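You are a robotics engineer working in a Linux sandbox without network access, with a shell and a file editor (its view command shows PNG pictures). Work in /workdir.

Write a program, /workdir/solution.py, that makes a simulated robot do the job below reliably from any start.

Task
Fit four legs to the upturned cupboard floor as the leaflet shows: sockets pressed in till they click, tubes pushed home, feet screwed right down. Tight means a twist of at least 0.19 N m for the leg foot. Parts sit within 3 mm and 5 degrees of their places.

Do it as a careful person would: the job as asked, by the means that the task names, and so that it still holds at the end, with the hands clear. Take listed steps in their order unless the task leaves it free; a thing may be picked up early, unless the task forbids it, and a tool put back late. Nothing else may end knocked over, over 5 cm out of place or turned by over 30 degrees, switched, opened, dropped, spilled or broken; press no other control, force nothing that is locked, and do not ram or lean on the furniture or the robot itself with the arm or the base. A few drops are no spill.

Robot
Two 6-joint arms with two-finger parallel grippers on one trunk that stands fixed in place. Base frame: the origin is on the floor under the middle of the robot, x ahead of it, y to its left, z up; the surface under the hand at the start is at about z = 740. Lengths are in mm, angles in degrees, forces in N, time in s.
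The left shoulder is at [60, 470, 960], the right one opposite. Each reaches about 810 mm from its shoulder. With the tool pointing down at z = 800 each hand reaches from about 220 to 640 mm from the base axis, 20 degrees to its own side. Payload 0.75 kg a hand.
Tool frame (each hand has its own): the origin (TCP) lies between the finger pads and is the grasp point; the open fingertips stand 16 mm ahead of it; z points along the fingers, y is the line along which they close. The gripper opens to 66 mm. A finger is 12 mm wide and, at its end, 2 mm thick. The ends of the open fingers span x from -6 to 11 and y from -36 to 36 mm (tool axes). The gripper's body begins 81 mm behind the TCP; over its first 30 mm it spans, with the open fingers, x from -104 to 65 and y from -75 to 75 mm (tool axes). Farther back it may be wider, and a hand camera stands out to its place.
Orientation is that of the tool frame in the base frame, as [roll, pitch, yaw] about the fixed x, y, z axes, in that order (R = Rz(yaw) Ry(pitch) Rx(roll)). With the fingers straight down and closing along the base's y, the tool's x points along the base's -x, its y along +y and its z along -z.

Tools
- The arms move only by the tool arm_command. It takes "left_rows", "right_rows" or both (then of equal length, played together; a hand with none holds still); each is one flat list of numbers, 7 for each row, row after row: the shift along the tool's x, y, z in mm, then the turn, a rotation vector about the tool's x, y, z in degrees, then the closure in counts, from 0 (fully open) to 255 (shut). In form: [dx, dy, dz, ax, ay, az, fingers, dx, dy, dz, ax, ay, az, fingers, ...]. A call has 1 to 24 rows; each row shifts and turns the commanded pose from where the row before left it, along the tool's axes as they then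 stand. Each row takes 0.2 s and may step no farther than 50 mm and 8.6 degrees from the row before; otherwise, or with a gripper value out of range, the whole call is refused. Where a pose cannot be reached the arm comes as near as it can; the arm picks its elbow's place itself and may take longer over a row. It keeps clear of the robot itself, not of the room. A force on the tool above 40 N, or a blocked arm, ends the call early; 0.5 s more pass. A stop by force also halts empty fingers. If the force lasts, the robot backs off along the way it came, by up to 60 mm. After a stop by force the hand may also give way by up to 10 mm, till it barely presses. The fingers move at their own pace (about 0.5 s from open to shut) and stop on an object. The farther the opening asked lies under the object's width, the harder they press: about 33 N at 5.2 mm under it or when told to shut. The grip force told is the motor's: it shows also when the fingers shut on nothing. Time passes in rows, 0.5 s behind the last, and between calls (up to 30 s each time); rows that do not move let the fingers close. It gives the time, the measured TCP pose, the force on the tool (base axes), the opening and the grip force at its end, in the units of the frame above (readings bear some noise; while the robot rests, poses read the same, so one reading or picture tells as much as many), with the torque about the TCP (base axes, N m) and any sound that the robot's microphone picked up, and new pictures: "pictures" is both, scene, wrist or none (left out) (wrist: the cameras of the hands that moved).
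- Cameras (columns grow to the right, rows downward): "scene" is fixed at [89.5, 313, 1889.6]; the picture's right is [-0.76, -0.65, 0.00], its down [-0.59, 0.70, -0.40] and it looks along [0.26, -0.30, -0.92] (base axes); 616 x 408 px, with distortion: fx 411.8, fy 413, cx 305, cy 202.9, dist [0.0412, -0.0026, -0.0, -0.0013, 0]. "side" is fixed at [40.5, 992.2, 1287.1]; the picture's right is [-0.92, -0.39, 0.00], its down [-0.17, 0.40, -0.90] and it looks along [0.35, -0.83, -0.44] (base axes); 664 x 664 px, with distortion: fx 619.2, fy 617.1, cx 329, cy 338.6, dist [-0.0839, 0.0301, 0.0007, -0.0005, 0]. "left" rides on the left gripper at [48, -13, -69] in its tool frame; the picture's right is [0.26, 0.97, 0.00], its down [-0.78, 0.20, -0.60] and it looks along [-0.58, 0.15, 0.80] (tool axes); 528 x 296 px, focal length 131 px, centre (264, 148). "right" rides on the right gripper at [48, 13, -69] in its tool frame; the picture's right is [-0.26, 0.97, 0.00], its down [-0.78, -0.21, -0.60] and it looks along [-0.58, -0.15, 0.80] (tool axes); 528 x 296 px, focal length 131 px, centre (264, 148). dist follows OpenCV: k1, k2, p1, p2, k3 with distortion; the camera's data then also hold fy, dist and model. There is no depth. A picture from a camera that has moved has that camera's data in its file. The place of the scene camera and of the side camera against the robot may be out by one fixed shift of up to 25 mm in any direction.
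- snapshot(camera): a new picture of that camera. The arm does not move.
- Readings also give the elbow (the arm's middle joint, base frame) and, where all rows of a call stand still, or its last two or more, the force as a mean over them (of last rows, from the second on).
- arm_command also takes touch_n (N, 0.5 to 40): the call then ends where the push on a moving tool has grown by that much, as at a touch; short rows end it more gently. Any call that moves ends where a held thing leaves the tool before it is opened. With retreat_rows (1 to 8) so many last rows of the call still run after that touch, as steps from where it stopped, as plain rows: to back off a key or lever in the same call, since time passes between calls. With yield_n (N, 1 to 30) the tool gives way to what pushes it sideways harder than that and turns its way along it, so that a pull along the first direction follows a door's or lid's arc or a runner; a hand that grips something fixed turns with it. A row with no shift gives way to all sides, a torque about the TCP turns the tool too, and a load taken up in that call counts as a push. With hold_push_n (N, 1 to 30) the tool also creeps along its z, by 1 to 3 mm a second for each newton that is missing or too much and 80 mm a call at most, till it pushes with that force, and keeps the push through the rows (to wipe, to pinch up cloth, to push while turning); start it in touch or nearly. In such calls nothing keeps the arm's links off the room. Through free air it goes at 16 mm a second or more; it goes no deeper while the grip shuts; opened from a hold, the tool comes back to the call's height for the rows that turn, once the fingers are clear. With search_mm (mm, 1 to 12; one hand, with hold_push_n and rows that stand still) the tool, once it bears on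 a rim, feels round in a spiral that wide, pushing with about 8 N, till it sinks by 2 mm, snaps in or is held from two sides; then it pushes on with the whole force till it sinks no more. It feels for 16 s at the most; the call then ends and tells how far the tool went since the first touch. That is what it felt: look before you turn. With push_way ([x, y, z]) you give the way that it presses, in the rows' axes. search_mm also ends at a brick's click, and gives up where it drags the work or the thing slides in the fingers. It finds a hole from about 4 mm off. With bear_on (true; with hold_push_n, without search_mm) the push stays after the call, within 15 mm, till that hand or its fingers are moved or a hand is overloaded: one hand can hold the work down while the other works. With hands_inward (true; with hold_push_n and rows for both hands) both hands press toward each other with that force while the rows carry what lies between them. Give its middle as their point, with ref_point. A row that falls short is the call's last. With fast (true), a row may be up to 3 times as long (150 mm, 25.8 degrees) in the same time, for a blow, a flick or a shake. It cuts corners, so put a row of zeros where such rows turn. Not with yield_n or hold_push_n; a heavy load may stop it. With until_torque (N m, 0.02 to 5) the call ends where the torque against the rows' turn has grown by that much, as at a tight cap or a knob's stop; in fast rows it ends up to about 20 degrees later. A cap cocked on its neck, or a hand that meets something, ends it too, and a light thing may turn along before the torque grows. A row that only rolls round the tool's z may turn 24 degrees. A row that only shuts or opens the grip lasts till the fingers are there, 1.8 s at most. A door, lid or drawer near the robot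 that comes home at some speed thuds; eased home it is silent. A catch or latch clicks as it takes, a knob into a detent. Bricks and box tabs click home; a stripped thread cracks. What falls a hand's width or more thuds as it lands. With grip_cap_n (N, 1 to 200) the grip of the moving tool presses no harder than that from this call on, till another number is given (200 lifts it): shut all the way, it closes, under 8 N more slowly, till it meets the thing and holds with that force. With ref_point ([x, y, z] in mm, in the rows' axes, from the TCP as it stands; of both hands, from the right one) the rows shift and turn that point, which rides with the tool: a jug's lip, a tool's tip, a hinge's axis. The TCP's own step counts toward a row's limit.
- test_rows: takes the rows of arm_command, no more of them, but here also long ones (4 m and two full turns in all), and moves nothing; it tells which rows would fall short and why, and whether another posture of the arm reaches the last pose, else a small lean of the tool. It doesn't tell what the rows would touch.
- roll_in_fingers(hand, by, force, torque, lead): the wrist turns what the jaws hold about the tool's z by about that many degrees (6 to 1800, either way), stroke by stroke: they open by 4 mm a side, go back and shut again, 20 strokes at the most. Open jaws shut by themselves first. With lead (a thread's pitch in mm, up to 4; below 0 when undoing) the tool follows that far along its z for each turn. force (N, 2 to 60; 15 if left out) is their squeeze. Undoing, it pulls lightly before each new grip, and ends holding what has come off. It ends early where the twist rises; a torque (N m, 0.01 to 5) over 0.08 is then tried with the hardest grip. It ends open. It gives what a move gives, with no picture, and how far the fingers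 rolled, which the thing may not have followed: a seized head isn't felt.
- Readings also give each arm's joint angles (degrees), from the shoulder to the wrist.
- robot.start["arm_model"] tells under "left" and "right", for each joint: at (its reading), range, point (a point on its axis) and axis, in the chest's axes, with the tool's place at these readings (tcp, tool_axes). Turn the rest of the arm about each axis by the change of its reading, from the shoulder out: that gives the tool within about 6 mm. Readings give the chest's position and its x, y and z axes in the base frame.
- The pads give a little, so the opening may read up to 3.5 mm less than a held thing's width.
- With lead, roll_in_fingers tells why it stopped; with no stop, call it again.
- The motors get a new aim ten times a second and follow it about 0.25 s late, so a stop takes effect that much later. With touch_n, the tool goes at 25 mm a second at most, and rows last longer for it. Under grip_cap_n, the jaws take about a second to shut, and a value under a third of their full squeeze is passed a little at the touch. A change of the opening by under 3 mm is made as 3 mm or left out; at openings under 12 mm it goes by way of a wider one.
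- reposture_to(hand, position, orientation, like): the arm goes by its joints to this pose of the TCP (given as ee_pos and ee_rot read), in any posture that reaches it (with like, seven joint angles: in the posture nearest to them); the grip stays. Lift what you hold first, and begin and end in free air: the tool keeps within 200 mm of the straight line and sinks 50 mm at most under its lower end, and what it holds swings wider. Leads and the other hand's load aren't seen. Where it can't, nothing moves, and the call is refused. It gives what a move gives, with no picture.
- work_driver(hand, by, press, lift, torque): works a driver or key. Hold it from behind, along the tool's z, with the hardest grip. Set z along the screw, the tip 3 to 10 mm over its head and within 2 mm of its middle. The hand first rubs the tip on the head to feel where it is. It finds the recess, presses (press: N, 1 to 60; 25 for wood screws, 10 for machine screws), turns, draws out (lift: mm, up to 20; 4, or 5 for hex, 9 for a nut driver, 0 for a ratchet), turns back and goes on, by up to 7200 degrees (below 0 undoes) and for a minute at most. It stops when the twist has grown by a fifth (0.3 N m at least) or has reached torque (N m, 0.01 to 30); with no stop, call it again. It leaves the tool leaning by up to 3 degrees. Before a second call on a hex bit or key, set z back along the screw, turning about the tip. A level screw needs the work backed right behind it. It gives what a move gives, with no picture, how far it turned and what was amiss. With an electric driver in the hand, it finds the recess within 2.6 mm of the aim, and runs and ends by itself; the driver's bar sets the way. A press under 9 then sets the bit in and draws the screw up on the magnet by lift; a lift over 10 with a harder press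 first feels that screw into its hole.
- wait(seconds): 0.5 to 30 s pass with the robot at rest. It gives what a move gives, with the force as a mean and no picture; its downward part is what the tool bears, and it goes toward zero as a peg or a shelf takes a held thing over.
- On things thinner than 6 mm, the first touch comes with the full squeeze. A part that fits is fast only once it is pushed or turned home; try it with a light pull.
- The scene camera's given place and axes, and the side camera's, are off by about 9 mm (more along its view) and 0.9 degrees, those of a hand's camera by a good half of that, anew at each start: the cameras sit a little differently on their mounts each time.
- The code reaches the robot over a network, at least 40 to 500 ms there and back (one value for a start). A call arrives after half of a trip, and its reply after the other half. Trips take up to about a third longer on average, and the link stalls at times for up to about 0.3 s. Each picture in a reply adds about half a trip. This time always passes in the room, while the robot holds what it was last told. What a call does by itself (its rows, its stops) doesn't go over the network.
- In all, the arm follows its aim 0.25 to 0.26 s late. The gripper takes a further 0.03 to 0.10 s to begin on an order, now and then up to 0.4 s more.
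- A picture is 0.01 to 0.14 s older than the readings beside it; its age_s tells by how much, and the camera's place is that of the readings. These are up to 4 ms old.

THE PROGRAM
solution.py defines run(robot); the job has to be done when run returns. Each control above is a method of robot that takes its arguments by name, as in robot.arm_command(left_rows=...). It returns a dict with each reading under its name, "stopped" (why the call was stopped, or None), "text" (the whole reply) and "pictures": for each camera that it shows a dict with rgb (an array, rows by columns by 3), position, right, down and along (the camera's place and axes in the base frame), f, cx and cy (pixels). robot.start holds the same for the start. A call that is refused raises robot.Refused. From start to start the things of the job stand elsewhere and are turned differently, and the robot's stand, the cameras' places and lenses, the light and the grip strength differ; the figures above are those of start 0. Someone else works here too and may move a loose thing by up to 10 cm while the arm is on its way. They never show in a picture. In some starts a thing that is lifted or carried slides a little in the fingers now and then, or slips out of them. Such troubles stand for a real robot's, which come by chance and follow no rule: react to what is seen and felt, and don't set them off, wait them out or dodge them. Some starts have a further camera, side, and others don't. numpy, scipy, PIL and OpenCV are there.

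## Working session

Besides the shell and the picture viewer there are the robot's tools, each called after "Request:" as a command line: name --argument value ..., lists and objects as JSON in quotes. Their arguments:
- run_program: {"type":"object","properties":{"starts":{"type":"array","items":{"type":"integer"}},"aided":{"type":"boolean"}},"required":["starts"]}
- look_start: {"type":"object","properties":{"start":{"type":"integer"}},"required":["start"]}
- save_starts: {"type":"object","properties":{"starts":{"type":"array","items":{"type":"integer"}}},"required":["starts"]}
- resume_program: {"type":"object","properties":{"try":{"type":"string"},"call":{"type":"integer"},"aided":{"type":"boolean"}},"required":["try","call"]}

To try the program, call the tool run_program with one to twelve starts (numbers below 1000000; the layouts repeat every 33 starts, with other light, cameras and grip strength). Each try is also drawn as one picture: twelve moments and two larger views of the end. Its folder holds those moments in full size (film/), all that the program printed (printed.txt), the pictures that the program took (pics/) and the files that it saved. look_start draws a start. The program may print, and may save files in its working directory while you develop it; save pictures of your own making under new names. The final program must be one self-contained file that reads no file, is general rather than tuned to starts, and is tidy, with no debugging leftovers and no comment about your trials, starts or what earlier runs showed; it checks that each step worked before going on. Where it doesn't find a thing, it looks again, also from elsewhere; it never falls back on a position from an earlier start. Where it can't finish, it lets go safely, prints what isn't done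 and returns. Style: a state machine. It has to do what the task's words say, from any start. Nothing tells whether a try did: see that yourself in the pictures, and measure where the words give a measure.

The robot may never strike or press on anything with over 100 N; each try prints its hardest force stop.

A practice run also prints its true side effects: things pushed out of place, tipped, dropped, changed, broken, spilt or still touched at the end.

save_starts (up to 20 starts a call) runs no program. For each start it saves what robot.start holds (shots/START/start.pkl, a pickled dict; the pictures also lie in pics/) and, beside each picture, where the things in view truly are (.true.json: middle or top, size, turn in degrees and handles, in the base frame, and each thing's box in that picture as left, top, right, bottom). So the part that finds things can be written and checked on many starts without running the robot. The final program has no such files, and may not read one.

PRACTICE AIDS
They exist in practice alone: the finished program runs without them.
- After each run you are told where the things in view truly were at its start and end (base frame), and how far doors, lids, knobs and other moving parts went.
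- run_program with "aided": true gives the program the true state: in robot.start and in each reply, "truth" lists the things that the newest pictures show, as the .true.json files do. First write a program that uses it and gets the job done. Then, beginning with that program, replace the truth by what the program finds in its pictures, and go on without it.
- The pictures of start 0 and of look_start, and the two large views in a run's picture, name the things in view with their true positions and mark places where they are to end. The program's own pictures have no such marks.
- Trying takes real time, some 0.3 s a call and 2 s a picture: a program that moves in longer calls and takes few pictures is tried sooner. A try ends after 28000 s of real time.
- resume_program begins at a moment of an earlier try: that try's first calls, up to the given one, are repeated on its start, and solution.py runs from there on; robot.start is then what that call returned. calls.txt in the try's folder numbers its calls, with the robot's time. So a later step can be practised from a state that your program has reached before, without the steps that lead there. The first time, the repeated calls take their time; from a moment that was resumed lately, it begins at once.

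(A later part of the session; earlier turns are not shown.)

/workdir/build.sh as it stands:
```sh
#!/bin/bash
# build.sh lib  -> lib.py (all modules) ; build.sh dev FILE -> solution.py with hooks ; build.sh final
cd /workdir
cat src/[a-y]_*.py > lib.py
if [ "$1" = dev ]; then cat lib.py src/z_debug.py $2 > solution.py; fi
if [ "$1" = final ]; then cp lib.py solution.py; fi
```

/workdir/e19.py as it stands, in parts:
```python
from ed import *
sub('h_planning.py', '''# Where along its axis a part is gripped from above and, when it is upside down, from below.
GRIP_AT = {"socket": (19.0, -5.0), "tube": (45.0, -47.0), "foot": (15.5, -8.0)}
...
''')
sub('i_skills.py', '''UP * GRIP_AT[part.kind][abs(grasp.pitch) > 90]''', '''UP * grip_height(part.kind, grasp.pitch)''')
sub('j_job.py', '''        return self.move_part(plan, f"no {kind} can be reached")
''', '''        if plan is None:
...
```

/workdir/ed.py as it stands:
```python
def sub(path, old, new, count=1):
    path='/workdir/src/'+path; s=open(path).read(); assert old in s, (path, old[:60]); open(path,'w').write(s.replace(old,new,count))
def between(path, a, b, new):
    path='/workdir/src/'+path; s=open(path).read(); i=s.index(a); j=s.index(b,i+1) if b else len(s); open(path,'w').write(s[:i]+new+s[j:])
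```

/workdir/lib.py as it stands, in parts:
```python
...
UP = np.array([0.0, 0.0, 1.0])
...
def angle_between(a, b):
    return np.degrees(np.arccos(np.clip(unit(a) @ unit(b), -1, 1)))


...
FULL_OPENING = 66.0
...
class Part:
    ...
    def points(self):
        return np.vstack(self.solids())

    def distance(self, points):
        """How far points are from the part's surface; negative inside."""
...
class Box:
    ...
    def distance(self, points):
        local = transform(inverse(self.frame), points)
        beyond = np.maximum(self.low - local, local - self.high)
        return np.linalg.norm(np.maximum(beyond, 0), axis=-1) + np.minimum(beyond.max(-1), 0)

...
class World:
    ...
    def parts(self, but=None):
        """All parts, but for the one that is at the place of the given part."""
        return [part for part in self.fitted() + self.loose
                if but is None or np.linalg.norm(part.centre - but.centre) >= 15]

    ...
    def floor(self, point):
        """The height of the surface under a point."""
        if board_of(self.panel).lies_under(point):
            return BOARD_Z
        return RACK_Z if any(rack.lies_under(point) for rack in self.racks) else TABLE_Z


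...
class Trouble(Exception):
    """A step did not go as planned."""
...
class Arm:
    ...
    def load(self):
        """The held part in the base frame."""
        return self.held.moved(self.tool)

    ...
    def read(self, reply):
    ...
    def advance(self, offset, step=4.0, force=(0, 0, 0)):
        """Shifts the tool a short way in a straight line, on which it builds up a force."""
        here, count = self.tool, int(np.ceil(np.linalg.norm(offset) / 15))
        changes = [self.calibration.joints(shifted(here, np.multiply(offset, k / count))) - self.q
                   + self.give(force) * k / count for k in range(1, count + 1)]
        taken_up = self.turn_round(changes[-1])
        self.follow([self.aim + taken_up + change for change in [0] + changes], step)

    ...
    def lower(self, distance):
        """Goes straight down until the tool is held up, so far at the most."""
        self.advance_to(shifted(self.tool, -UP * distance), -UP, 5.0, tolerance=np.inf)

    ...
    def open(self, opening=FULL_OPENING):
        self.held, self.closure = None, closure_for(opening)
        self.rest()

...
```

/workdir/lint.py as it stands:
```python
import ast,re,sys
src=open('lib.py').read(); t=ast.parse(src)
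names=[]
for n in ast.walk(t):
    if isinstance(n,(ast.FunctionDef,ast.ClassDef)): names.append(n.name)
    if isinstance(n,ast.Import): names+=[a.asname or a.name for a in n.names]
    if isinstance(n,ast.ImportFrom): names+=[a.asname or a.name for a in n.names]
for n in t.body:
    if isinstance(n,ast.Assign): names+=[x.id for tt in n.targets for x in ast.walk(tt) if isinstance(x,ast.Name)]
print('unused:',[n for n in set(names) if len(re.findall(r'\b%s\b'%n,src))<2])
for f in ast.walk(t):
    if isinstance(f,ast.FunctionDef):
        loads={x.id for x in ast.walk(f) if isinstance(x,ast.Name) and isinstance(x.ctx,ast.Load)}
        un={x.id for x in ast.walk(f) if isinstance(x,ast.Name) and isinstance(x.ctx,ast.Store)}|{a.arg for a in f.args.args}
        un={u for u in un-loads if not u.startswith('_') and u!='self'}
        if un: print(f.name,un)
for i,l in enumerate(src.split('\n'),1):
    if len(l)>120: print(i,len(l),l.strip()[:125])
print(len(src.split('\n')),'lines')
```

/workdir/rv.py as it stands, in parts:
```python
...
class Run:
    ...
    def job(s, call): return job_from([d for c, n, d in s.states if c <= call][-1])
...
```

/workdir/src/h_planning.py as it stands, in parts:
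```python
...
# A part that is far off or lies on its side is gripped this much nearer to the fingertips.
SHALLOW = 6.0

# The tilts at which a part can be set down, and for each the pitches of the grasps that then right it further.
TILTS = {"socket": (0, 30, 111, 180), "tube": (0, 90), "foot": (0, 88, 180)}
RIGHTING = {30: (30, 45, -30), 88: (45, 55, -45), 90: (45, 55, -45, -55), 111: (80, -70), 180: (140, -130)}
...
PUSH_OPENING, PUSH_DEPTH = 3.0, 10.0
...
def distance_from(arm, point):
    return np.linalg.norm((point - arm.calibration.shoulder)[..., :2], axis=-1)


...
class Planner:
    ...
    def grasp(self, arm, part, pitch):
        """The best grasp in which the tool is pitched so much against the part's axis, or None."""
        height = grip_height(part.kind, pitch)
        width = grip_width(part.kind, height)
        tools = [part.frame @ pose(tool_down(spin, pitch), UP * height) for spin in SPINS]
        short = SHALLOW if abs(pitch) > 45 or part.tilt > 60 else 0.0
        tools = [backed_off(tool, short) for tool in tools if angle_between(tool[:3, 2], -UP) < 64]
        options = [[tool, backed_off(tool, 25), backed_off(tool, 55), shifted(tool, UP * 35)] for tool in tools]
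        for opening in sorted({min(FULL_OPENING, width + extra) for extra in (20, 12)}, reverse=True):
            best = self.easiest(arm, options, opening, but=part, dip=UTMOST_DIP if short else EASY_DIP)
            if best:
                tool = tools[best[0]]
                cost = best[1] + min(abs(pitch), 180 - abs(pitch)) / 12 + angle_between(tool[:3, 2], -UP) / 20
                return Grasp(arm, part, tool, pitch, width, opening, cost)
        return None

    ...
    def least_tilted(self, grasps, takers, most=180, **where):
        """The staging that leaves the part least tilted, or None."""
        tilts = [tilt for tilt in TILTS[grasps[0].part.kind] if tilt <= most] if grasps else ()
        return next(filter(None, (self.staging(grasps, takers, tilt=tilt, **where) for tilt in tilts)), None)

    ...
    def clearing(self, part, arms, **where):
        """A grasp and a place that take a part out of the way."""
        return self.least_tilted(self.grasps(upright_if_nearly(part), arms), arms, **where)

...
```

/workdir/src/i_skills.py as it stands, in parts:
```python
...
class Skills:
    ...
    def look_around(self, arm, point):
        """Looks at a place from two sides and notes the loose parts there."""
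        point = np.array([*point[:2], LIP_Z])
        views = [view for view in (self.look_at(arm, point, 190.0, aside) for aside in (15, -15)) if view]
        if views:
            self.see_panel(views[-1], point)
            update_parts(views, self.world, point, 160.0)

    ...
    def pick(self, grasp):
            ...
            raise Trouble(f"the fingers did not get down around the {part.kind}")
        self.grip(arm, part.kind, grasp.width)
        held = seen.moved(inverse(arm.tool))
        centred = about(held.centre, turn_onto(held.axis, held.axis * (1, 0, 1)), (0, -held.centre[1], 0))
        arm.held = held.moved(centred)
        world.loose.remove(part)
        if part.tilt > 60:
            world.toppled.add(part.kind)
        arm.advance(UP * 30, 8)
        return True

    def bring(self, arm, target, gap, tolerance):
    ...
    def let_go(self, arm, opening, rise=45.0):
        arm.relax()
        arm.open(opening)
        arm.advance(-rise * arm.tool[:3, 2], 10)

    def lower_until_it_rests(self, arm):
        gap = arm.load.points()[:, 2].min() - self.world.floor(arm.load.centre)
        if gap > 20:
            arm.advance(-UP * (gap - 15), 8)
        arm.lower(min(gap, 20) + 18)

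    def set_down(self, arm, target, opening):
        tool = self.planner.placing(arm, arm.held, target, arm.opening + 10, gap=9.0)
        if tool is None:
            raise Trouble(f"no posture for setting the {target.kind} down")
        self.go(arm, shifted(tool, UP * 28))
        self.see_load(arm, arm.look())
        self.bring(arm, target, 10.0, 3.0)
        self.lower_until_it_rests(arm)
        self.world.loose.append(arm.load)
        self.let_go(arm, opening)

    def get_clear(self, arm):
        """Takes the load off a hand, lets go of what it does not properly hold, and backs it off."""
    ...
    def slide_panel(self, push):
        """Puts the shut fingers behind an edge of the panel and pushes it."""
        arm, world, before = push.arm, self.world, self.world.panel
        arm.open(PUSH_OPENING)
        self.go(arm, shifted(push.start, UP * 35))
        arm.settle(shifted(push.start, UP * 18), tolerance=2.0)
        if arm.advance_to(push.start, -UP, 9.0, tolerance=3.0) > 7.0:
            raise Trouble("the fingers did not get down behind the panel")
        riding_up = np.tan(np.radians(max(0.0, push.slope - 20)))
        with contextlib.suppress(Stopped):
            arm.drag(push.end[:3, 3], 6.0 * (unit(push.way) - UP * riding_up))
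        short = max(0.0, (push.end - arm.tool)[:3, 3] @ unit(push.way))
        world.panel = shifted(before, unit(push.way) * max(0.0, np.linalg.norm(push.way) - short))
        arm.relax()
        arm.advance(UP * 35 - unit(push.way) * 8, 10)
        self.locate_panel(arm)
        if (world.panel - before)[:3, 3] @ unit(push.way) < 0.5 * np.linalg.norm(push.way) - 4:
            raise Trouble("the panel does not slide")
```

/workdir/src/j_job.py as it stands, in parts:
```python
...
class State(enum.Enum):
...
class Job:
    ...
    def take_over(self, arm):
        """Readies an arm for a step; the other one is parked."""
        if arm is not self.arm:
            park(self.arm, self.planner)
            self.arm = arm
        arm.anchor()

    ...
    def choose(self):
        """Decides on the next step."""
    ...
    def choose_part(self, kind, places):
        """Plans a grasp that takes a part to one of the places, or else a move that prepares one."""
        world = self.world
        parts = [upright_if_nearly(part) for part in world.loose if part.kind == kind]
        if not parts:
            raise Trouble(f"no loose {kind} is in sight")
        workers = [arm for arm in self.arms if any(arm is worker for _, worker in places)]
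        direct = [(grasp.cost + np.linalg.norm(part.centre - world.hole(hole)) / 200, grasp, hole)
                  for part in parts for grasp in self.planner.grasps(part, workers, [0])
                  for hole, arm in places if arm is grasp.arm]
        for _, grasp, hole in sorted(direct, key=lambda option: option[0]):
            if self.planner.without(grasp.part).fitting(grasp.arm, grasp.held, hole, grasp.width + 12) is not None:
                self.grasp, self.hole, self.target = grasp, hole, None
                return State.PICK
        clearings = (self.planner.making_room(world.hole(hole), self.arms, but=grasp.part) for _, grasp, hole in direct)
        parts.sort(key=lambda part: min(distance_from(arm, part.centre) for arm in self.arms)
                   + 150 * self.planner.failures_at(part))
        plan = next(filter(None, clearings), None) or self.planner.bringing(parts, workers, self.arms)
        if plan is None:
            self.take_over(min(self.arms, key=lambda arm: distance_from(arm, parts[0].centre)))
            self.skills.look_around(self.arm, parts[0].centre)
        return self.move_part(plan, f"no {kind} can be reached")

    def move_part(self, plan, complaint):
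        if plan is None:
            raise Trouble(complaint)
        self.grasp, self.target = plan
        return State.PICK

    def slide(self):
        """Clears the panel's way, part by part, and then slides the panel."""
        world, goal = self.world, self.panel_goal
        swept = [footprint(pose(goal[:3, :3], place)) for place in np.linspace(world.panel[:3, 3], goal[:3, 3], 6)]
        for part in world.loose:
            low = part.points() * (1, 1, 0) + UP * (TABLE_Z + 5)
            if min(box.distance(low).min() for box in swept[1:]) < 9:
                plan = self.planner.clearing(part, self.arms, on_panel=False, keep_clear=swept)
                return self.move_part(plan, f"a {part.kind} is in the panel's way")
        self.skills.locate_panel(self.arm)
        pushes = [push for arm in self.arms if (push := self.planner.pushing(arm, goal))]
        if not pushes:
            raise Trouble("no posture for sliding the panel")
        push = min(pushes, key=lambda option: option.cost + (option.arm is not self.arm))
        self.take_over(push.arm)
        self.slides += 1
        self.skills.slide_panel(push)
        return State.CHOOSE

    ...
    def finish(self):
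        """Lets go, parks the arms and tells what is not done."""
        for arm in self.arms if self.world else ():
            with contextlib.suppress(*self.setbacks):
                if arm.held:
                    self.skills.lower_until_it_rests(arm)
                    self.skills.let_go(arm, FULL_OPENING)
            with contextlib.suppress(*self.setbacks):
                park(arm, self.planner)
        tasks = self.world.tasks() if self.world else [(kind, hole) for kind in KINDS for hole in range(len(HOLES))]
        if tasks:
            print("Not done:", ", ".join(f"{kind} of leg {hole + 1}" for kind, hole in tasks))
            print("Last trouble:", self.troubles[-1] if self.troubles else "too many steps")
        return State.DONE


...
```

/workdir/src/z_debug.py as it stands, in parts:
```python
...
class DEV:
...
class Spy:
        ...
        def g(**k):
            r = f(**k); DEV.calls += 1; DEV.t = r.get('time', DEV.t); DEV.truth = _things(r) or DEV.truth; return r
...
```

```bash
cd /workdir; cp -r src src_bak_ctx4; cat > e21.py <<'EOF'
from ed import *
sub('h_planning.py', '''SHALLOW = 6.0
''', '''SHALLOW = {"socket": 6.0, "tube": 2.0, "foot": 6.0}
''')
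sub('h_planning.py', 'short = SHALLOW if abs', 'short = SHALLOW[part.kind] if abs')
sub('h_planning.py', '"tube": (0, 90), "foot"', '"tube": (0, 90, 180), "foot"')
sub('i_skills.py', '''        arm.advance(UP * 30, 8)
        return True
''', '''        gripped = arm.opening
        arm.advance(UP * 30, 8)
        if arm.opening < gripped - 3.0:
            self.put_down(arm, grasp.opening)
            raise Trouble(f"the {part.kind} slides in the fingers")
        return True
''')
sub('i_skills.py', '''    def lower_until_it_rests(self, arm):
        gap = arm.load.points()[:, 2].min() - self.world.floor(arm.load.centre)
        if gap > 20:
            arm.advance(-UP * (gap - 15), 8)
        arm.lower(min(gap, 20) + 18)
''', '''    def put_down(self, arm, opening):
        """Lowers the held part until it rests, and lets go of it."""
        gap = arm.load.points()[:, 2].min() - self.world.floor(arm.load.centre)
        if gap > 20:
            arm.advance(-UP * (gap - 15), 8)
        arm.lower(min(gap, 20) + 18)
        self.world.loose.append(arm.load)
        self.let_go(arm, opening)
''')
sub('i_skills.py', '''        self.lower_until_it_rests(arm)
        self.world.loose.append(arm.load)
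        self.let_go(arm, opening)

    def get_clear''', '''        self.put_down(arm, opening)

    def get_clear''')
sub('j_job.py', '''                    self.skills.lower_until_it_rests(arm)
                    self.skills.let_go(arm, FULL_OPENING)
''', '''                    self.skills.put_down(arm, FULL_OPENING)
''')
sub('i_skills.py', 'tolerance=3.0) > 7.0:\n            raise Trouble("the fingers did not get down behind', 'tolerance=3.0) > PUSH_DEPTH + 1.0:\n            raise Trouble("the fingers did not get down behind')
sub('j_job.py', '''        if plan is None:
            self.take_over(min(self.arms, key=lambda arm: distance_from(arm, parts[0].centre)))
            self.skills.look_around(self.arm, parts[0].centre)
        return self.move_part(plan, f"no {kind} can be reached")

    def move_part(self, plan, complaint):
        if plan is None:
            raise Trouble(complaint)
        self.grasp, self.target = plan
        return State.PICK
''', '''        if plan is None:
            self.take_over(min(self.arms, key=lambda arm: distance_from(arm, parts[0].centre)))
            self.skills.look_around(self.arm, parts[0].centre)
            raise Trouble(f"no {kind} can be reached")
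        self.grasp, self.target = plan
        return State.PICK
''')
sub('j_job.py', '''            if min(box.distance(low).min() for box in swept[1:]) < 9:
                plan = self.planner.clearing(part, self.arms, on_panel=False, keep_clear=swept)
                return self.move_part(plan, f"a {part.kind} is in the panel's way")
''', '''            in_the_way = min(box.distance(low).min() for box in swept[1:]) < 9
            if in_the_way and (plan := self.planner.clearing(part, self.arms, on_panel=False, keep_clear=swept)):
                self.grasp, self.target = plan
                return State.PICK
''')
EOF
python3 e21.py; ./build.sh lib; python3 lint.py; cat src/z_debug.py | head -110; cat > t53.py <<'EOF'
from rv import *
import time
r = Run('045_start25'); job = r.job(971); w = job.world; arm = job.arm
np.set_printoptions(precision=1, suppress=True)
print(arm.side, arm.held.axis, arm.load.tilt)
held = replace(job.grasp, part=arm.load, tool=arm.tool, pitch=angle_between(arm.held.axis, -UP))
t=time.time(); plan = job.planner.least_tilted([held], [arm]); print(time.time()-t, plan and (plan[1].centre, plan[1].tilt))
part = plan[1]; arm.held=None; w.loose.append(part)
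for _ in range(4):
    job.choose(); print(job.grasp.arm.side, job.grasp.pitch, job.target and (job.target.centre, job.target.tilt))
    if job.target is None: break
    w.loose = w.loose[:-1] + [job.target]
EOF
python3 t53.py
```

```text
unused: []
2504 lines


# ======================= development hooks (never part of the final file) =======================
import copy, inspect, os, pickle, time, traceback
np.set_printoptions(precision=1, suppress=True, linewidth=220, floatmode='fixed')
class DEV:
    fits = []
    calls = 0; t = 0; log = None; looks = []; job = None; truth = None; stop = None; cpu = 0; halt_on_trouble = False; most = 99
def note(*a):
    print(*a, file=DEV.log, flush=True)
def _things(r):
    T = r.get('truth')
    return None if not T else T if isinstance(T, list) else T['things']
def _fmt(t): return '%s(%.0f,%.0f,%.1f t%d y%.0f)' % (t['name'].split()[-1][:4], *t['centre'][:2], np.mean(t['foot_top_z']) if t['tilt'] < 2 else t['centre'][2], t['tilt'], t['yaw'])
def _p(p): return '%s(%.1f,%.1f,%.1f t%.1f)' % (p.kind[:4], *p.centre, p.tilt)
class Spy:
    def __init__(s, robot): s._r = robot; s.start = robot.start; s.Refused = robot.Refused
    def __getattr__(s, name):
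        f = getattr(s._r, name)
        def g(**k):
            r = f(**k); DEV.calls += 1; DEV.t = r.get('time', DEV.t); DEV.truth = _things(r) or DEV.truth; return r
        return g
_read = Arm.read
def _dbg_read(self, r):
    _read(self, r)
    if not hasattr(self, 'aim') or DEV.log is None: return
    names = [f.function for f in inspect.stack(0)[1:9]]
    names = [n for n in names if n not in ('send', 'follow', 'step', 'run', '_dbg_step', 'wrapped', '_dbg_look', '<genexpr>', '<listcomp>', 'picture')][:2]
    T = self.tool
    note('%4d %6.1f %s %-26s P %6.1f %6.1f %5.1f z %5.1f %5.1f q6 %4.0f F %5.1f %5.1f %5.1f M %5.2f e %s g %.1f' % (DEV.calls, DEV.t, self.side[0], '<'.join(names)[:26], *T[:3, 3], *np.degrees(T[:2, 2]), self.q[5], *self.force, r[self.side + '_moment'][2], self.aim - self.q, self.opening), r.get('heard', ''), r.get('stopped') or '')
    if r.get('pictures') and _things(r):
        note('       TRUE', ' '.join(_fmt(t) for t in _things(r) if 'panel' in t['name'] or np.linalg.norm((np.array(t['centre']) - T[:3, 3] - 30 * T[:3, 2])[:2]) < 60))
Arm.read = _dbg_read
_look = Arm.look
def _dbg_look(self):
    v = _look(self); w = DEV.job.world
    DEV.looks.append(dict(call=DEV.calls, side=self.side, q=self.q.copy(), opening=self.opening, held=self.held and (self.held.kind, self.held.frame), truth=DEV.truth,
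        cal=self.calibration.values.copy(), panel=w.panel.copy(), loose=[(p.kind, p.frame) for p in w.loose], legs=copy.deepcopy(w.legs), tag=inspect.stack(0)[1].function))
    return v
Arm.look = _dbg_look
def _wrap(owner, name, show):
    f = getattr(owner, name) if owner else globals()[name]
    def wrapped(*a, **k):
        t0 = time.process_time(); r = f(*a, **k); note('       %s %.1fs' % (name, time.process_time() - t0), show(r, *a)); return r
    setattr(owner, name, wrapped) if owner else globals().__setitem__(name, wrapped)
_wrap(None, 'find_parts', lambda r, *a: ' '.join(_p(p) for p in r))
_wrap(None, 'calibrate', lambda r, *a: (r[0].values, r[1][:3, 3], round(yaw_of(r[1]), 2), r[2]))
_wrap(Skills, 'see_panel', lambda r, s, *a: None if r is None else (r[:3, 3], to_rotvec(r[:3, :3])))
_wrap(Skills, 'see_load', lambda r, s, arm, v: (arm.held.centre, np.degrees(arm.held.axis[:2]), _p(arm.load), 'share %.2f' % DEV.fit.share))
_wrap(Arm, 'twist', lambda r, *a: r)
_wrap(Calibration, 'raised', lambda r, c, h: round(h, 2))
_wrap(Skills, 'see_foot', lambda r, *a: _p(r))
_wrap(Skills, 'see_seat', lambda r, s, v, h, l: (r, s.world.hole(h)[:2], max((f.found, round(f.share, 2)) for f in DEV.fits[-7:])))
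_ap = align_part
def align_part(*a, **k):
    DEV.fit = f = _ap(*a, **k); DEV.fits = DEV.fits[-9:] + [f]
    if inspect.stack(0)[1].function in ('pick',): note('       align_part', _p(Part(a[1].kind, f.frame)), f.found, '%.2f' % f.share)
    return f
def _state_of(job):
    import io
    class P(pickle.Pickler):
        def persistent_id(s, o): return 'robot' if isinstance(o, Spy) else 'Trouble' if isinstance(o, type) and o.__name__ in ('Refused', 'error') else o.__name__ if isinstance(o, type) and o.__name__ in globals() and o.__module__ == Job.__module__ else None
    b = io.BytesIO(); P(b).dump(job); return b.getvalue()
def _job_from(data, robot):
    import io
    class U(pickle.Unpickler):
        def persistent_load(s, i): return robot if i == 'robot' else globals()[i]
    return U(io.BytesIO(data)).load()
_step = Job.step
def _dbg_step(self, state):
    if state.name == 'RECOVER' and len(self.troubles) > DEV.most: return State.DONE
    DEV.states.append((DEV.calls, state.name, _state_of(self))); n = len(self.troubles)
    g = self.grasp
    note('=== %s call %d t %.0f' % (state.name, DEV.calls, DEV.t), ('%s %s pitch %d open %d -> %s' % (g.arm.side, _p(g.part), g.pitch, g.opening, _p(self.target) if self.target else 'hole %s' % self.hole)) if state.name == 'PICK' else (self.panel_goal[:2, 3], self.world.panel[:2, 3]) if state.name == 'SLIDE' else '')
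    nxt = _step(self, state)
    if len(self.troubles) > n:
        if not isinstance(self.troubles[-1], Trouble): note(''.join(traceback.format_exception(self.troubles[-1]))); self.troubles[-1] = Trouble('EXC ' + repr(self.troubles[-1]))
        note('!!! TROUBLE', self.troubles[-1]); print('t%d #%d %s: %s' % (DEV.t, DEV.calls, state.name, str(self.troubles[-1])[:90]))
        if DEV.halt_on_trouble: return State.DONE
    if DEV.stop and DEV.stop(self, nxt): return State.DONE
    return nxt
Job.step = _dbg_step
def dev_run(robot, body=None):
    DEV.log = open('log.txt', 'w'); DEV.states = []; robot = Spy(robot); state = State.PREPARE
    try:
        if robot.start['time'] > 0:
            src, call = RESUME[:2]
            for c, name, data in pickle.load(open('/workdir/runs/%s/dev.pkl' % src, 'rb'))['states']:
                if c == call and name != 'START' and (len(RESUME) < 3 or name == RESUME[2]): job, state = _job_from(data, robot), State[name]
            DEV.calls = call; DEV.t = robot.start['time']
        else: job = Job(robot)
        job.setbacks = (Trouble, robot.Refused, ValueError, cv2.error)
        DEV.job = job; DEV.states.append((DEV.calls, 'START', _state_of(job)))
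        body(job, state) if body else job.run(state)
        T = _things(robot.snapshot(camera='scene'))
        if T: note('FINAL', ' '.join(_fmt(t) for t in T))
        print('end t%d calls %d legs %s' % (DEV.t, DEV.calls, [len(l) for l in job.world.legs] if job.world else None))
    except Exception:
        note(traceback.format_exc()); print(traceback.format_exc()[-500:])
    finally:
        pickle.dump(dict(states=DEV.states, looks=DEV.looks), open('dev.pkl', 'wb'))
def run(robot): dev_run(robot)
left [-0.2 -0.   1. ] 170.7332619139135
0.08829641342163086 (array([380.,  60., 818.]), np.float64(179.99988540334746))
left 140 (array([380.,  60., 775.]), np.float64(90.0))
left -55 (array([380.,  60., 818.]), np.float64(0.00011459665254114654))
left 0 None
```

```bash
cd /workdir; cat > t54.py <<'EOF'
import glob, re
n = 0
for f in sorted(glob.glob('runs/0[34][0-9]_start*/log.txt')):
    L = [l for l in open(f) if re.match(r' *\d+ +[\d.]+ [lr] ', l)]
    for a, b in zip(L, L[1:]):
        if 'shut<' in a and 'advance<pick' in b:
            n += 1; g = [float(re.search(r' g +([\d.]+)', k).group(1)) for k in (a, b)]
            if g[0] - g[1] > 1.5: print(f, a[:5], g)
print(n)
EOF
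python3 t54.py; cat > d9.py <<'EOF'
DEV.most = 8
RESUME = ('045_start25', 965, 'RECOVER')
DEV.stop = lambda job, nxt: all('tube' in l for l in job.world.legs)
EOF
./build.sh dev d9.py
```

```text
runs/044_start13/log.txt  156  [36.9, 0.0]
runs/045_start23/log.txt  656  [32.3, 26.9]
runs/045_start25/log.txt  687  [32.0, 0.0]
691
```

Request:
resume_program --try "045_start25" --call 965 --aided true

```text
start 25: the program ran to its end; ended at 2281 s after 183 calls; force stops 0; side effects: none; picture: runs/046_start25/film.png
truly, at the start (base frame, mm): leg tube middle [287.0, -280.0, 800.0], turned -90.0 degrees; leg tube middle [375.0, -280.0, 800.0], turned -90.0 degrees; leg tube middle [463.0, -280.0, 800.0], turned -90.0 degrees; leg tube middle [591.0, -104.0, 800.0], turned 64.0 degrees; leg socket middle [287.0, 295.0, 763.0], turned -90.0 degrees; leg foot middle [429.0, 484.0, 760.0], turned -8.0 degrees; leg socket middle [375.0, 295.0, 763.0], turned -90.0 degrees; leg foot middle [318.0, 417.0, 760.0], turned 131.0 degrees; leg socket middle [464.0, 395.0, 760.0], turned 151.0 degrees; leg foot middle [538.0, -385.0, 760.0], turned 2.0 degrees; leg socket middle [641.0, 332.0, 760.0], turned 6.0 degrees; leg foot middle [376.0, -407.0, 760.0], turned -132.0 degrees; cupboard floor panel middle [410.0, 9.0, 758.0], turned -90.0 degrees
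truly, at the end (base frame, mm): leg tube middle [498.0, -127.0, 823.0], turned 1.0 degrees; leg tube middle [328.0, -129.0, 823.0], turned -75.0 degrees; leg tube middle [496.0, 162.0, 823.0], turned 61.0 degrees; leg tube middle [325.0, 161.0, 823.0], turned 87.0 degrees; leg socket middle [325.0, 161.0, 765.0], turned -103.0 degrees; leg foot middle [530.0, 526.0, 766.0], turned -112.0 degrees; leg socket middle [495.0, 162.0, 765.0], turned 173.0 degrees; leg foot middle [318.0, 417.0, 760.0], turned 131.0 degrees; leg socket middle [498.0, -128.0, 765.0], turned 16.0 degrees; leg foot middle [538.0, -385.0, 760.0], turned 2.0 degrees; leg socket middle [328.0, -129.0, 766.0], turned -55.0 degrees; leg foot middle [376.0, -407.0, 760.0], turned -132.0 degrees; cupboard floor panel middle [412.0, 6.0, 758.0], turned -89.0 degrees; leaflet middle [770.0, -45.0, 873.0], turned -83.0 degrees
end t2280 calls 1148 legs [2, 2, 2, 2]
```

```bash
cd /workdir; cat > d9.py <<'EOF'
DEV.most = 10
RESUME = ('045_start13', 288, 'SLIDE')
EOF
./build.sh dev d9.py
```

```text
(no output)
```

Request:
resume_program --try "045_start13" --call 288 --aided true

```text
start 13: the program ran to its end; ended at 2764 s after 1068 calls; force stops 6, the hardest at 44 N; side effects: none; picture: runs/047_start13/film.png
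truly, at the start (base frame, mm): leg tube middle [283.0, -228.0, 800.0], turned 2.0 degrees; leg tube middle [425.0, -230.0, 800.0], turned -90.0 degrees; leg tube middle [513.0, -230.0, 800.0], turned -90.0 degrees; leg tube middle [638.0, -108.0, 800.0], turned -168.0 degrees; leg socket middle [317.0, 458.0, 760.0], turned 92.0 degrees; leg foot middle [455.0, 571.0, 760.0], turned 130.0 degrees; leg socket middle [425.0, 345.0, 763.0], turned -90.0 degrees; leg foot middle [765.0, 308.0, 760.0], turned 155.0 degrees; leg socket middle [513.0, 345.0, 763.0], turned -90.0 degrees; leg foot middle [443.0, -405.0, 760.0], turned 106.0 degrees; leg socket middle [540.0, 467.0, 760.0], turned -135.0 degrees; leg foot middle [553.0, -317.0, 760.0], turned 66.0 degrees; cupboard floor panel middle [460.0, 59.0, 758.0], turned -90.0 degrees
truly, at the end (base frame, mm): leg tube middle [275.0, -64.0, 823.0], turned 79.0 degrees; leg tube middle [449.0, 223.0, 823.0], turned -21.0 degrees; leg tube middle [445.0, -67.0, 823.0], turned 71.0 degrees; leg tube middle [279.0, 226.0, 823.0], turned -137.0 degrees; leg socket middle [279.0, 226.0, 765.0], turned 48.0 degrees; leg foot middle [508.0, 295.0, 767.0], turned -90.0 degrees; leg socket middle [275.0, -64.0, 765.0], turned -48.0 degrees; leg foot middle [449.0, 223.0, 878.0], turned 1.0 degrees; leg socket middle [445.0, -67.0, 765.0], turned -95.0 degrees; leg foot middle [275.0, -64.0, 878.0], turned -137.0 degrees; leg socket middle [449.0, 223.0, 765.0], turned 88.0 degrees; leg foot middle [445.0, -67.0, 878.0], turned -105.0 degrees; cupboard floor panel middle [362.0, 69.0, 758.0], turned -91.0 degrees; leaflet middle [807.0, 25.0, 873.0], turned -82.0 degrees
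t2476 #1185 CHOOSE: no foot can be reached
t2504 #1202 CHOOSE: no foot can be reached
t2533 #1219 CHOOSE: no foot can be reached
t2562 #1236 CHOOSE: no foot can be reached
t2590 #1253 CHOOSE: no foot can be reached
t2619 #1270 CHOOSE: no foot can be reached
t2647 #1287 CHOOSE: no foot can be reached
t2676 #1304 CHOOSE: no foot can be reached
t2704 #1321 CHOOSE: no foot can be reached
t2733 #1338 CHOOSE: no foot can be reached
t2762 #1355 CHOOSE: no foot can be reached
end t2762 calls 1356 legs [2, 3, 3, 3]
```

```bash
cd /workdir; ./build.sh lib; OMP_NUM_THREADS=1 timeout 560 python3 sim.py > sim.out 2>&1; tail -n 36 sim.out | cut -c1-140; python3 lint.py; ./build.sh final; cat src/a_geometry.py | head -60
```

```text
 0 [460  70] n12 10s slideL[-90, 0](l30 s42 y-10 r0) Ls2 Ls0 Ls> Rs3 Ls(38)> Rs1 Rt3 Rt1 Rt> Lt2 Rt(30)> Lt0 Lf2 Rf3 Lf0 Rf1 slideL[0, 0](l3
 1 [460  70] n12 10s slideL[-90, 0](l30 s42 y-10 r0) Ls2 Ls0 Ls> Rs3 Ls(30)> Rs1 Rt3 Rt1 Rt> Lt2 Rt(38)> Lt0 Rf3 Lf2 Lf0 Rf(15)> Rf1 slideL[
 2 [460  70] n12 9s slideL[-90, 0](l30 s42 y-10 r0) Ls2 Ls0 Ls> Rs3 Ls> Rs1 Rt1 Rt3 Rt> Lt2 Rt(38)> Lt0 Lf2 Rf3 Rf1 Lf(30)> Lf0 slideL[0, 0]
 3 [460  70] n12 11s slideL[-90, 0](l30 s42 y-10 r0) Ls2 Ls0 Ls(15)> Rs3 Ls(30)> Rs1 Rt1 Rt3 Rt> Lt2 Rt(45)> Lt0 Lf2 Rf1 Lf0 Rf(30)> Rf3 sli
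 4 [460  70] n12 11s Ls(15)> slideL[-90, 0](l30 s42 y-10 r0) Ls2 Ls0 Ls> Rs3 Ls(15)> Rs1 Rt3 Rt1 Rt> Lt2 Rt(30)> Lt0 Rf3 Lf2 Rf1 Lf0 slideL[
 5 [510  70] n12 12s slideL[-111, -28](l36 s53 y37 r1) Ls2 Ls0 Ls(15)> Rs3 Ls(50)> Rs1 Rt3 Rt1 Rt(15)> Lt2 Rt(30)> Lt0 Lf2 Rf1 Lf0 slideL[-1
 6 [460  70] n12 9s slideL[-90, 0](l30 s42 y-10 r0) Ls2 Ls0 Ls> Rs3 Ls(-15)> Rs1 Rt3 Rt1 Rt> Lt2 Rt(15)> Lt0 Rf3 Lf2 Lf0 Rf1 slideL[0, 0](l3
 7 [460  70] n12 9s slideL[-90, 0](l30 s42 y-10 r0) Ls2 Ls0 Ls(-30)> Rs3 Ls> Rs1 Rt3 Rt1 Rt(15)> Lt2 Rt(30)> Lt0 Lf2 Rf3 Lf0 Rf1 slideL[0, 0
 8 [460 -30] n12 12s Rt> Rt> slideR[-55, 0](l30 s42 y-25 r0) Ls2 Ls0 Ls(-30)> Rs1 Ls(30)> Rs3 Rt3 Rt1 Rt> Lt0 Rt(15)> Lt2 Rf1 Lf0 Rf(30)> Rf
 9 [510  20] n12 9s slideL[-40, 0](l42 s59 y64 r3) slideR[-99, 0](l36 s53 y-79 r0) Ls0 Ls2 Ls(30)> Rs3 Ls(30)> Rs1 Rt1 Rt3 Rt(15)> Lt2 Rt(38
10 [460 170] n12 12s slideL[-110, 27](l24 s42 y-47 r0) Ls2 Ls0 Ls1 Ls(30)> Ls3 Rt1 Lt(30)> Lt3 Lt(38)> Lt2 Rt(38)> Lt0 Lf2 Rf1 Lf0 Rf> Lf(30
11 [460  20] n12 7s slideL[-55, 0](l36 s47 y9 r1) Ls0 Ls2 Ls> Rs1 Ls(38)> Rs3 Rt3 Rt1 Rt> Lt0 Rt(30)> Lt2 Lf2 Rf3 Rf1 Lf0 slideL[0, 0](l0 s1
12 [460  20] n12 7s slideL[-45, 0](l36 s47 y9 r1) Ls2 Ls0 Ls(-30)> Rs1 Ls(15)> Rs3 Rt1 Rt3 Rt> Lt0 Rt(30)> Lt2 Rf3 Lf0 Lf2 Rf1 slideR[1, 0](
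13 [460  70] n12 9s slideL[-90, 0](l30 s42 y-10 r0) Ls2 Ls0 Ls(-15)> Rs3 Ls> Rs1 Rt1 Rt3 Rt> Lt2 Rt(38)> Lt0 Rf3 Lf2 Rf1 Lf(45)> Lf0 slideL[
14 [460  70] n12 9s slideL[-90, 0](l30 s42 y-10 r0) Ls2 Ls0 Ls(15)> Rs3 Ls(15)> Rs1 Rt3 Rt1 Rt> Lt2 Rt(38)> Lt0 Rf3 Lf2 Rf1 Lf0 slideL[0, 0]
15 [410 170] n12 11s slideL[-65, 16](l12 s32 y-48 r0) Ls2 Ls0 Ls3 Ls1 Rt1 Rt(-15)> Lt3 Rt(15)> Lt0 Rt(30)> Lt2 slideL[-65, 25](l6 s27 y-230 
16 [460  20] n12 8s slideL[-55, 0](l36 s47 y9 r1) Ls2 Ls0 Ls(-30)> Rs1 Ls(15)> Rs3 Rt3 Rt1 Rt> Lt0 Rt> Lt2 Lf2 Rf3 Lf0 Rf(30)> Rf1 slideR[1,
17 [460  70] n12 8s slideL[-90, 0](l30 s42 y-10 r0) Ls2 Ls0 Ls> Rs3 Ls(30)> Rs1 Rt3 Rt1 Rt> Lt2 Rt(38)> Lt0 Lf2 Rf3 Rf1 Lf0 slideL[0, 0](l30
18 [410  20] n12 6s Ls0 Ls2 Ls> Rs1 Ls(-15)> Rs3 Rt1 Rt3 Rt> Lt0 Rt(15)> Lt2 Lf2 Rf1 Lf0 Rf3 OK
19 [460 120] n12 9s slideL[-110, -28](l24 s42 y16 r0) Ls2 Ls0 Ls1 Ls(30)> Rs3 Rt1 Rt3 Rt(15)> Lt2 Rt(38)> Lt0 Rf1 Lf2 Rf3 Lf0 slideL[1, -1](
20 [410  70] n12 8s slideL[-40, 0](l24 s42 y-16 r0) Ls2 Ls0 Ls> Rs1 Ls(-15)> Rs3 Rt3 Rt1 Rt(-15)> Lt0 Rt(15)> Lt2 Lf2 Rf3 Rf1 Lf0 slideL[0, 
21 [460  70] n12 15s Rt> slideL[-90, 0](l30 s42 y-10 r0) Ls2 Ls0 Ls> Rs3 Ls> Rs1 Rt3 Rt1 Rt> Lt2 Rt(30)> Lt0 Rf1 Lf2 Rf3 Lf0 slideL[0, 0](l3
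22 [460  70] n12 17s Rt> slideL[-90, 0](l30 s42 y-10 r0) Ls2 Ls0 Ls(-30)> Rs3 Ls> Rs1 Rt3 Rt1 Rt> Lt2 Rt(30)> Lt0 Lf2 Rf3 Rf1 Lf0 slideL[0, 
23 [460  70] n12 13s Rt> slideL[-90, 0](l30 s42 y-10 r0) Ls2 Ls0 Ls> Rs3 Ls(15)> Rs1 Rt3 Rt1 Rt> Lt2 Rt> Lt0 Lf2 Lf0 Rf3 Rf(45)> Rf1 slideL[
24 [460 -30] n12 10s Rt> slideR[-55, 0](l30 s42 y-25 r0) Ls2 Ls0 Ls> Rs1 Ls(50)> Rs3 Rt3 Rt1 Rt> Lt0 Rt> Lt2 Lf2 Rf3 Lf0 Rf1 slideR[0, 0](l0
25 [410  20] n12 7s Ls0 Ls2 Ls> Rs1 Ls(15)> Rs3 Rt1 Rt3 Rt> Lt0 Rt(45)> Lt2 Rf3 Rf1 Lf2 Lf0 OK
26 [510 170] n12 33s Ls2 Ls0 Ls(-30)> Ls1!45 Rt> slideL[-165, 25](l36 s52 y-35 r0) Ls(30)> Ls3 Rt(-45)> Lt3 slideL[-110, 12](l30 s46 y15 r0)
27 [460  70] n12 14s Rt> slideL[-90, 0](l30 s42 y-10 r0) Ls2 Ls0 Ls> Rs3 Ls(38)> Rs1 Rt3 Rt1 Rt> Lt2 Rt(30)> Lt0 Rf3 Lf2 Lf(15)> Lf0 Rf(30)>
28 [410  20] n12 6s Ls0 Ls2 Ls> Rs1 Ls> Rt(15)> Rs3 Rt3 Rt1 Rt> Lt0 Rt> Lt2 Rf3 Lf2 Rf1 Lf0 OK
29 [460 -30] n12 12s Rt> slideR[-55, 0](l30 s42 y-25 r0) Ls2 Ls0 Ls(30)> Rs1 Ls(30)> Rs3 Rt3 Rt1 Rt> Lt0 Rt(15)> Lt2 Lf2 Rf3 Lf0 Rf(30)> Rf1
30 [510  70] n12 16s Rt> slideL[-111, -28](l36 s53 y37 r1) Ls2 Ls0 Ls(15)> Rs3 Ls(38)> Rs1 Rt3 Rt1 Rt(-15)> Lt2 Rt(38)> Lt0 Rf1 Lf2 Lf0 slid
31 [460  20] n12 11s Rt> slideR[-55, 0](l36 s47 y-45 r-1) Ls0 Ls2 Ls> Rs1 Ls(30)> Rs3 Rt3 Rt1 Rt> Lt0 Rt> Lt2 Rf3 Lf2 Lf0 Rf1 slideR[0, 0](l
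32 [460  70] n12 17s Rt> slideL[-90, 0](l30 s42 y-10 r0) Ls0 Ls2 Ls(-30)> Rs3 Ls(15)> Rs1 Rt3 Rt1 Rt> Lt2 Rt(30)> Lt0 Lf2 Rf3 Rf1 Lf0 slideL
unused: []
2504 lines
"""Fits four legs (socket, tube, foot) to an upturned cupboard floor with two soft arms.

The scene camera maps the table, the hand cameras calibrate the arms on the panel and guide
every grasp and insertion, and a state machine works through the steps of the leaflet.
Lengths are in mm, angles in degrees, forces in N; poses are 4 x 4 matrices in the base frame.
"""
import collections
import contextlib
import enum
import functools
import itertools
from dataclasses import dataclass, field, replace

import cv2
import numpy as np
from scipy.ndimage import map_coordinates
from scipy.optimize import least_squares
from scipy.spatial.transform import Rotation

# ---------------------------------------------------------------------------------------------
# Sizes of the things
# ---------------------------------------------------------------------------------------------

TABLE_Z = 740.0
BOARD_Z = 758.0
LIP_Z = 776.0
RACK_Z = 756.0

# The panel's frame has its origin in the middle of the board's top, with the lip towards -y.
BOARD_HALF = np.array([130.0, 200.0])
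LIP_WIDTH = 22.0
HOLE_RADIUS = 7.7
HOLES = np.array([[-85.0, 145.0], [-85.0, -145.0], [85.0, 145.0], [85.0, -145.0]])

# Each part is a stack of cylinders (radius, from, to) along its axis, from its middle; a hole is a disc.
SHAPES = {
    "hole": np.array([[HOLE_RADIUS, -0.1, 0.1]]),
    "socket": np.array([[7.0, -20.5, -7.5], [29.0, -7.5, -2.5], [20.0, -2.5, 20.5]]),
    "tube": np.array([[15.0, -60.0, -37.0], [17.0, -37.0, 60.0]]),
    "foot": np.array([[21.5, -20.5, 10.5], [28.0, 10.5, 20.5]]),
}
BORE_RADIUS, BORE_TOP = 15.8, 18.5
KINDS = ("socket", "tube", "foot")
FITTED_Z = {"hole": BOARD_Z, "socket": 765.5, "tube": 823.0, "foot": 878.0}

UP = np.array([0.0, 0.0, 1.0])


# ---------------------------------------------------------------------------------------------
# Geometry
# ---------------------------------------------------------------------------------------------

def unit(v):
    v = np.asarray(v, float)
    return v / (np.linalg.norm(v, axis=-1, keepdims=True) + 1e-12)


def heading(angle):
    return np.array([np.cos(np.radians(angle)), np.sin(np.radians(angle)), 0.0])
```

```bash
cd /workdir; grep -c "OK$" sim.out; cmp lib.py solution.py && echo same; python3 -c "import ast;ast.parse(open('solution.py').read())"; grep -n "print(\|open(\|truth" solution.py | grep -v "arm.open\|def open"
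```

```text
33
same
1641:        block = footprint(panel)
1773:def footprint(panel):
1802:        if way.max() > 7 and world.inside_table(place) > 12 and footprint(panel).distance(rim).min() > 10:
2425:        swept = [footprint(pose(goal[:3, :3], place)) for place in np.linspace(world.panel[:3, 3], goal[:3, 3], 6)]
2465:            print(f"Not sure: the foot of leg {self.hole + 1} may not be tight")
2497:            print("Not done:", ", ".join(f"{kind} of leg {hole + 1}" for kind, hole in tasks))
2498:            print("Last trouble:", self.troubles[-1] if self.troubles else "too many steps")
```

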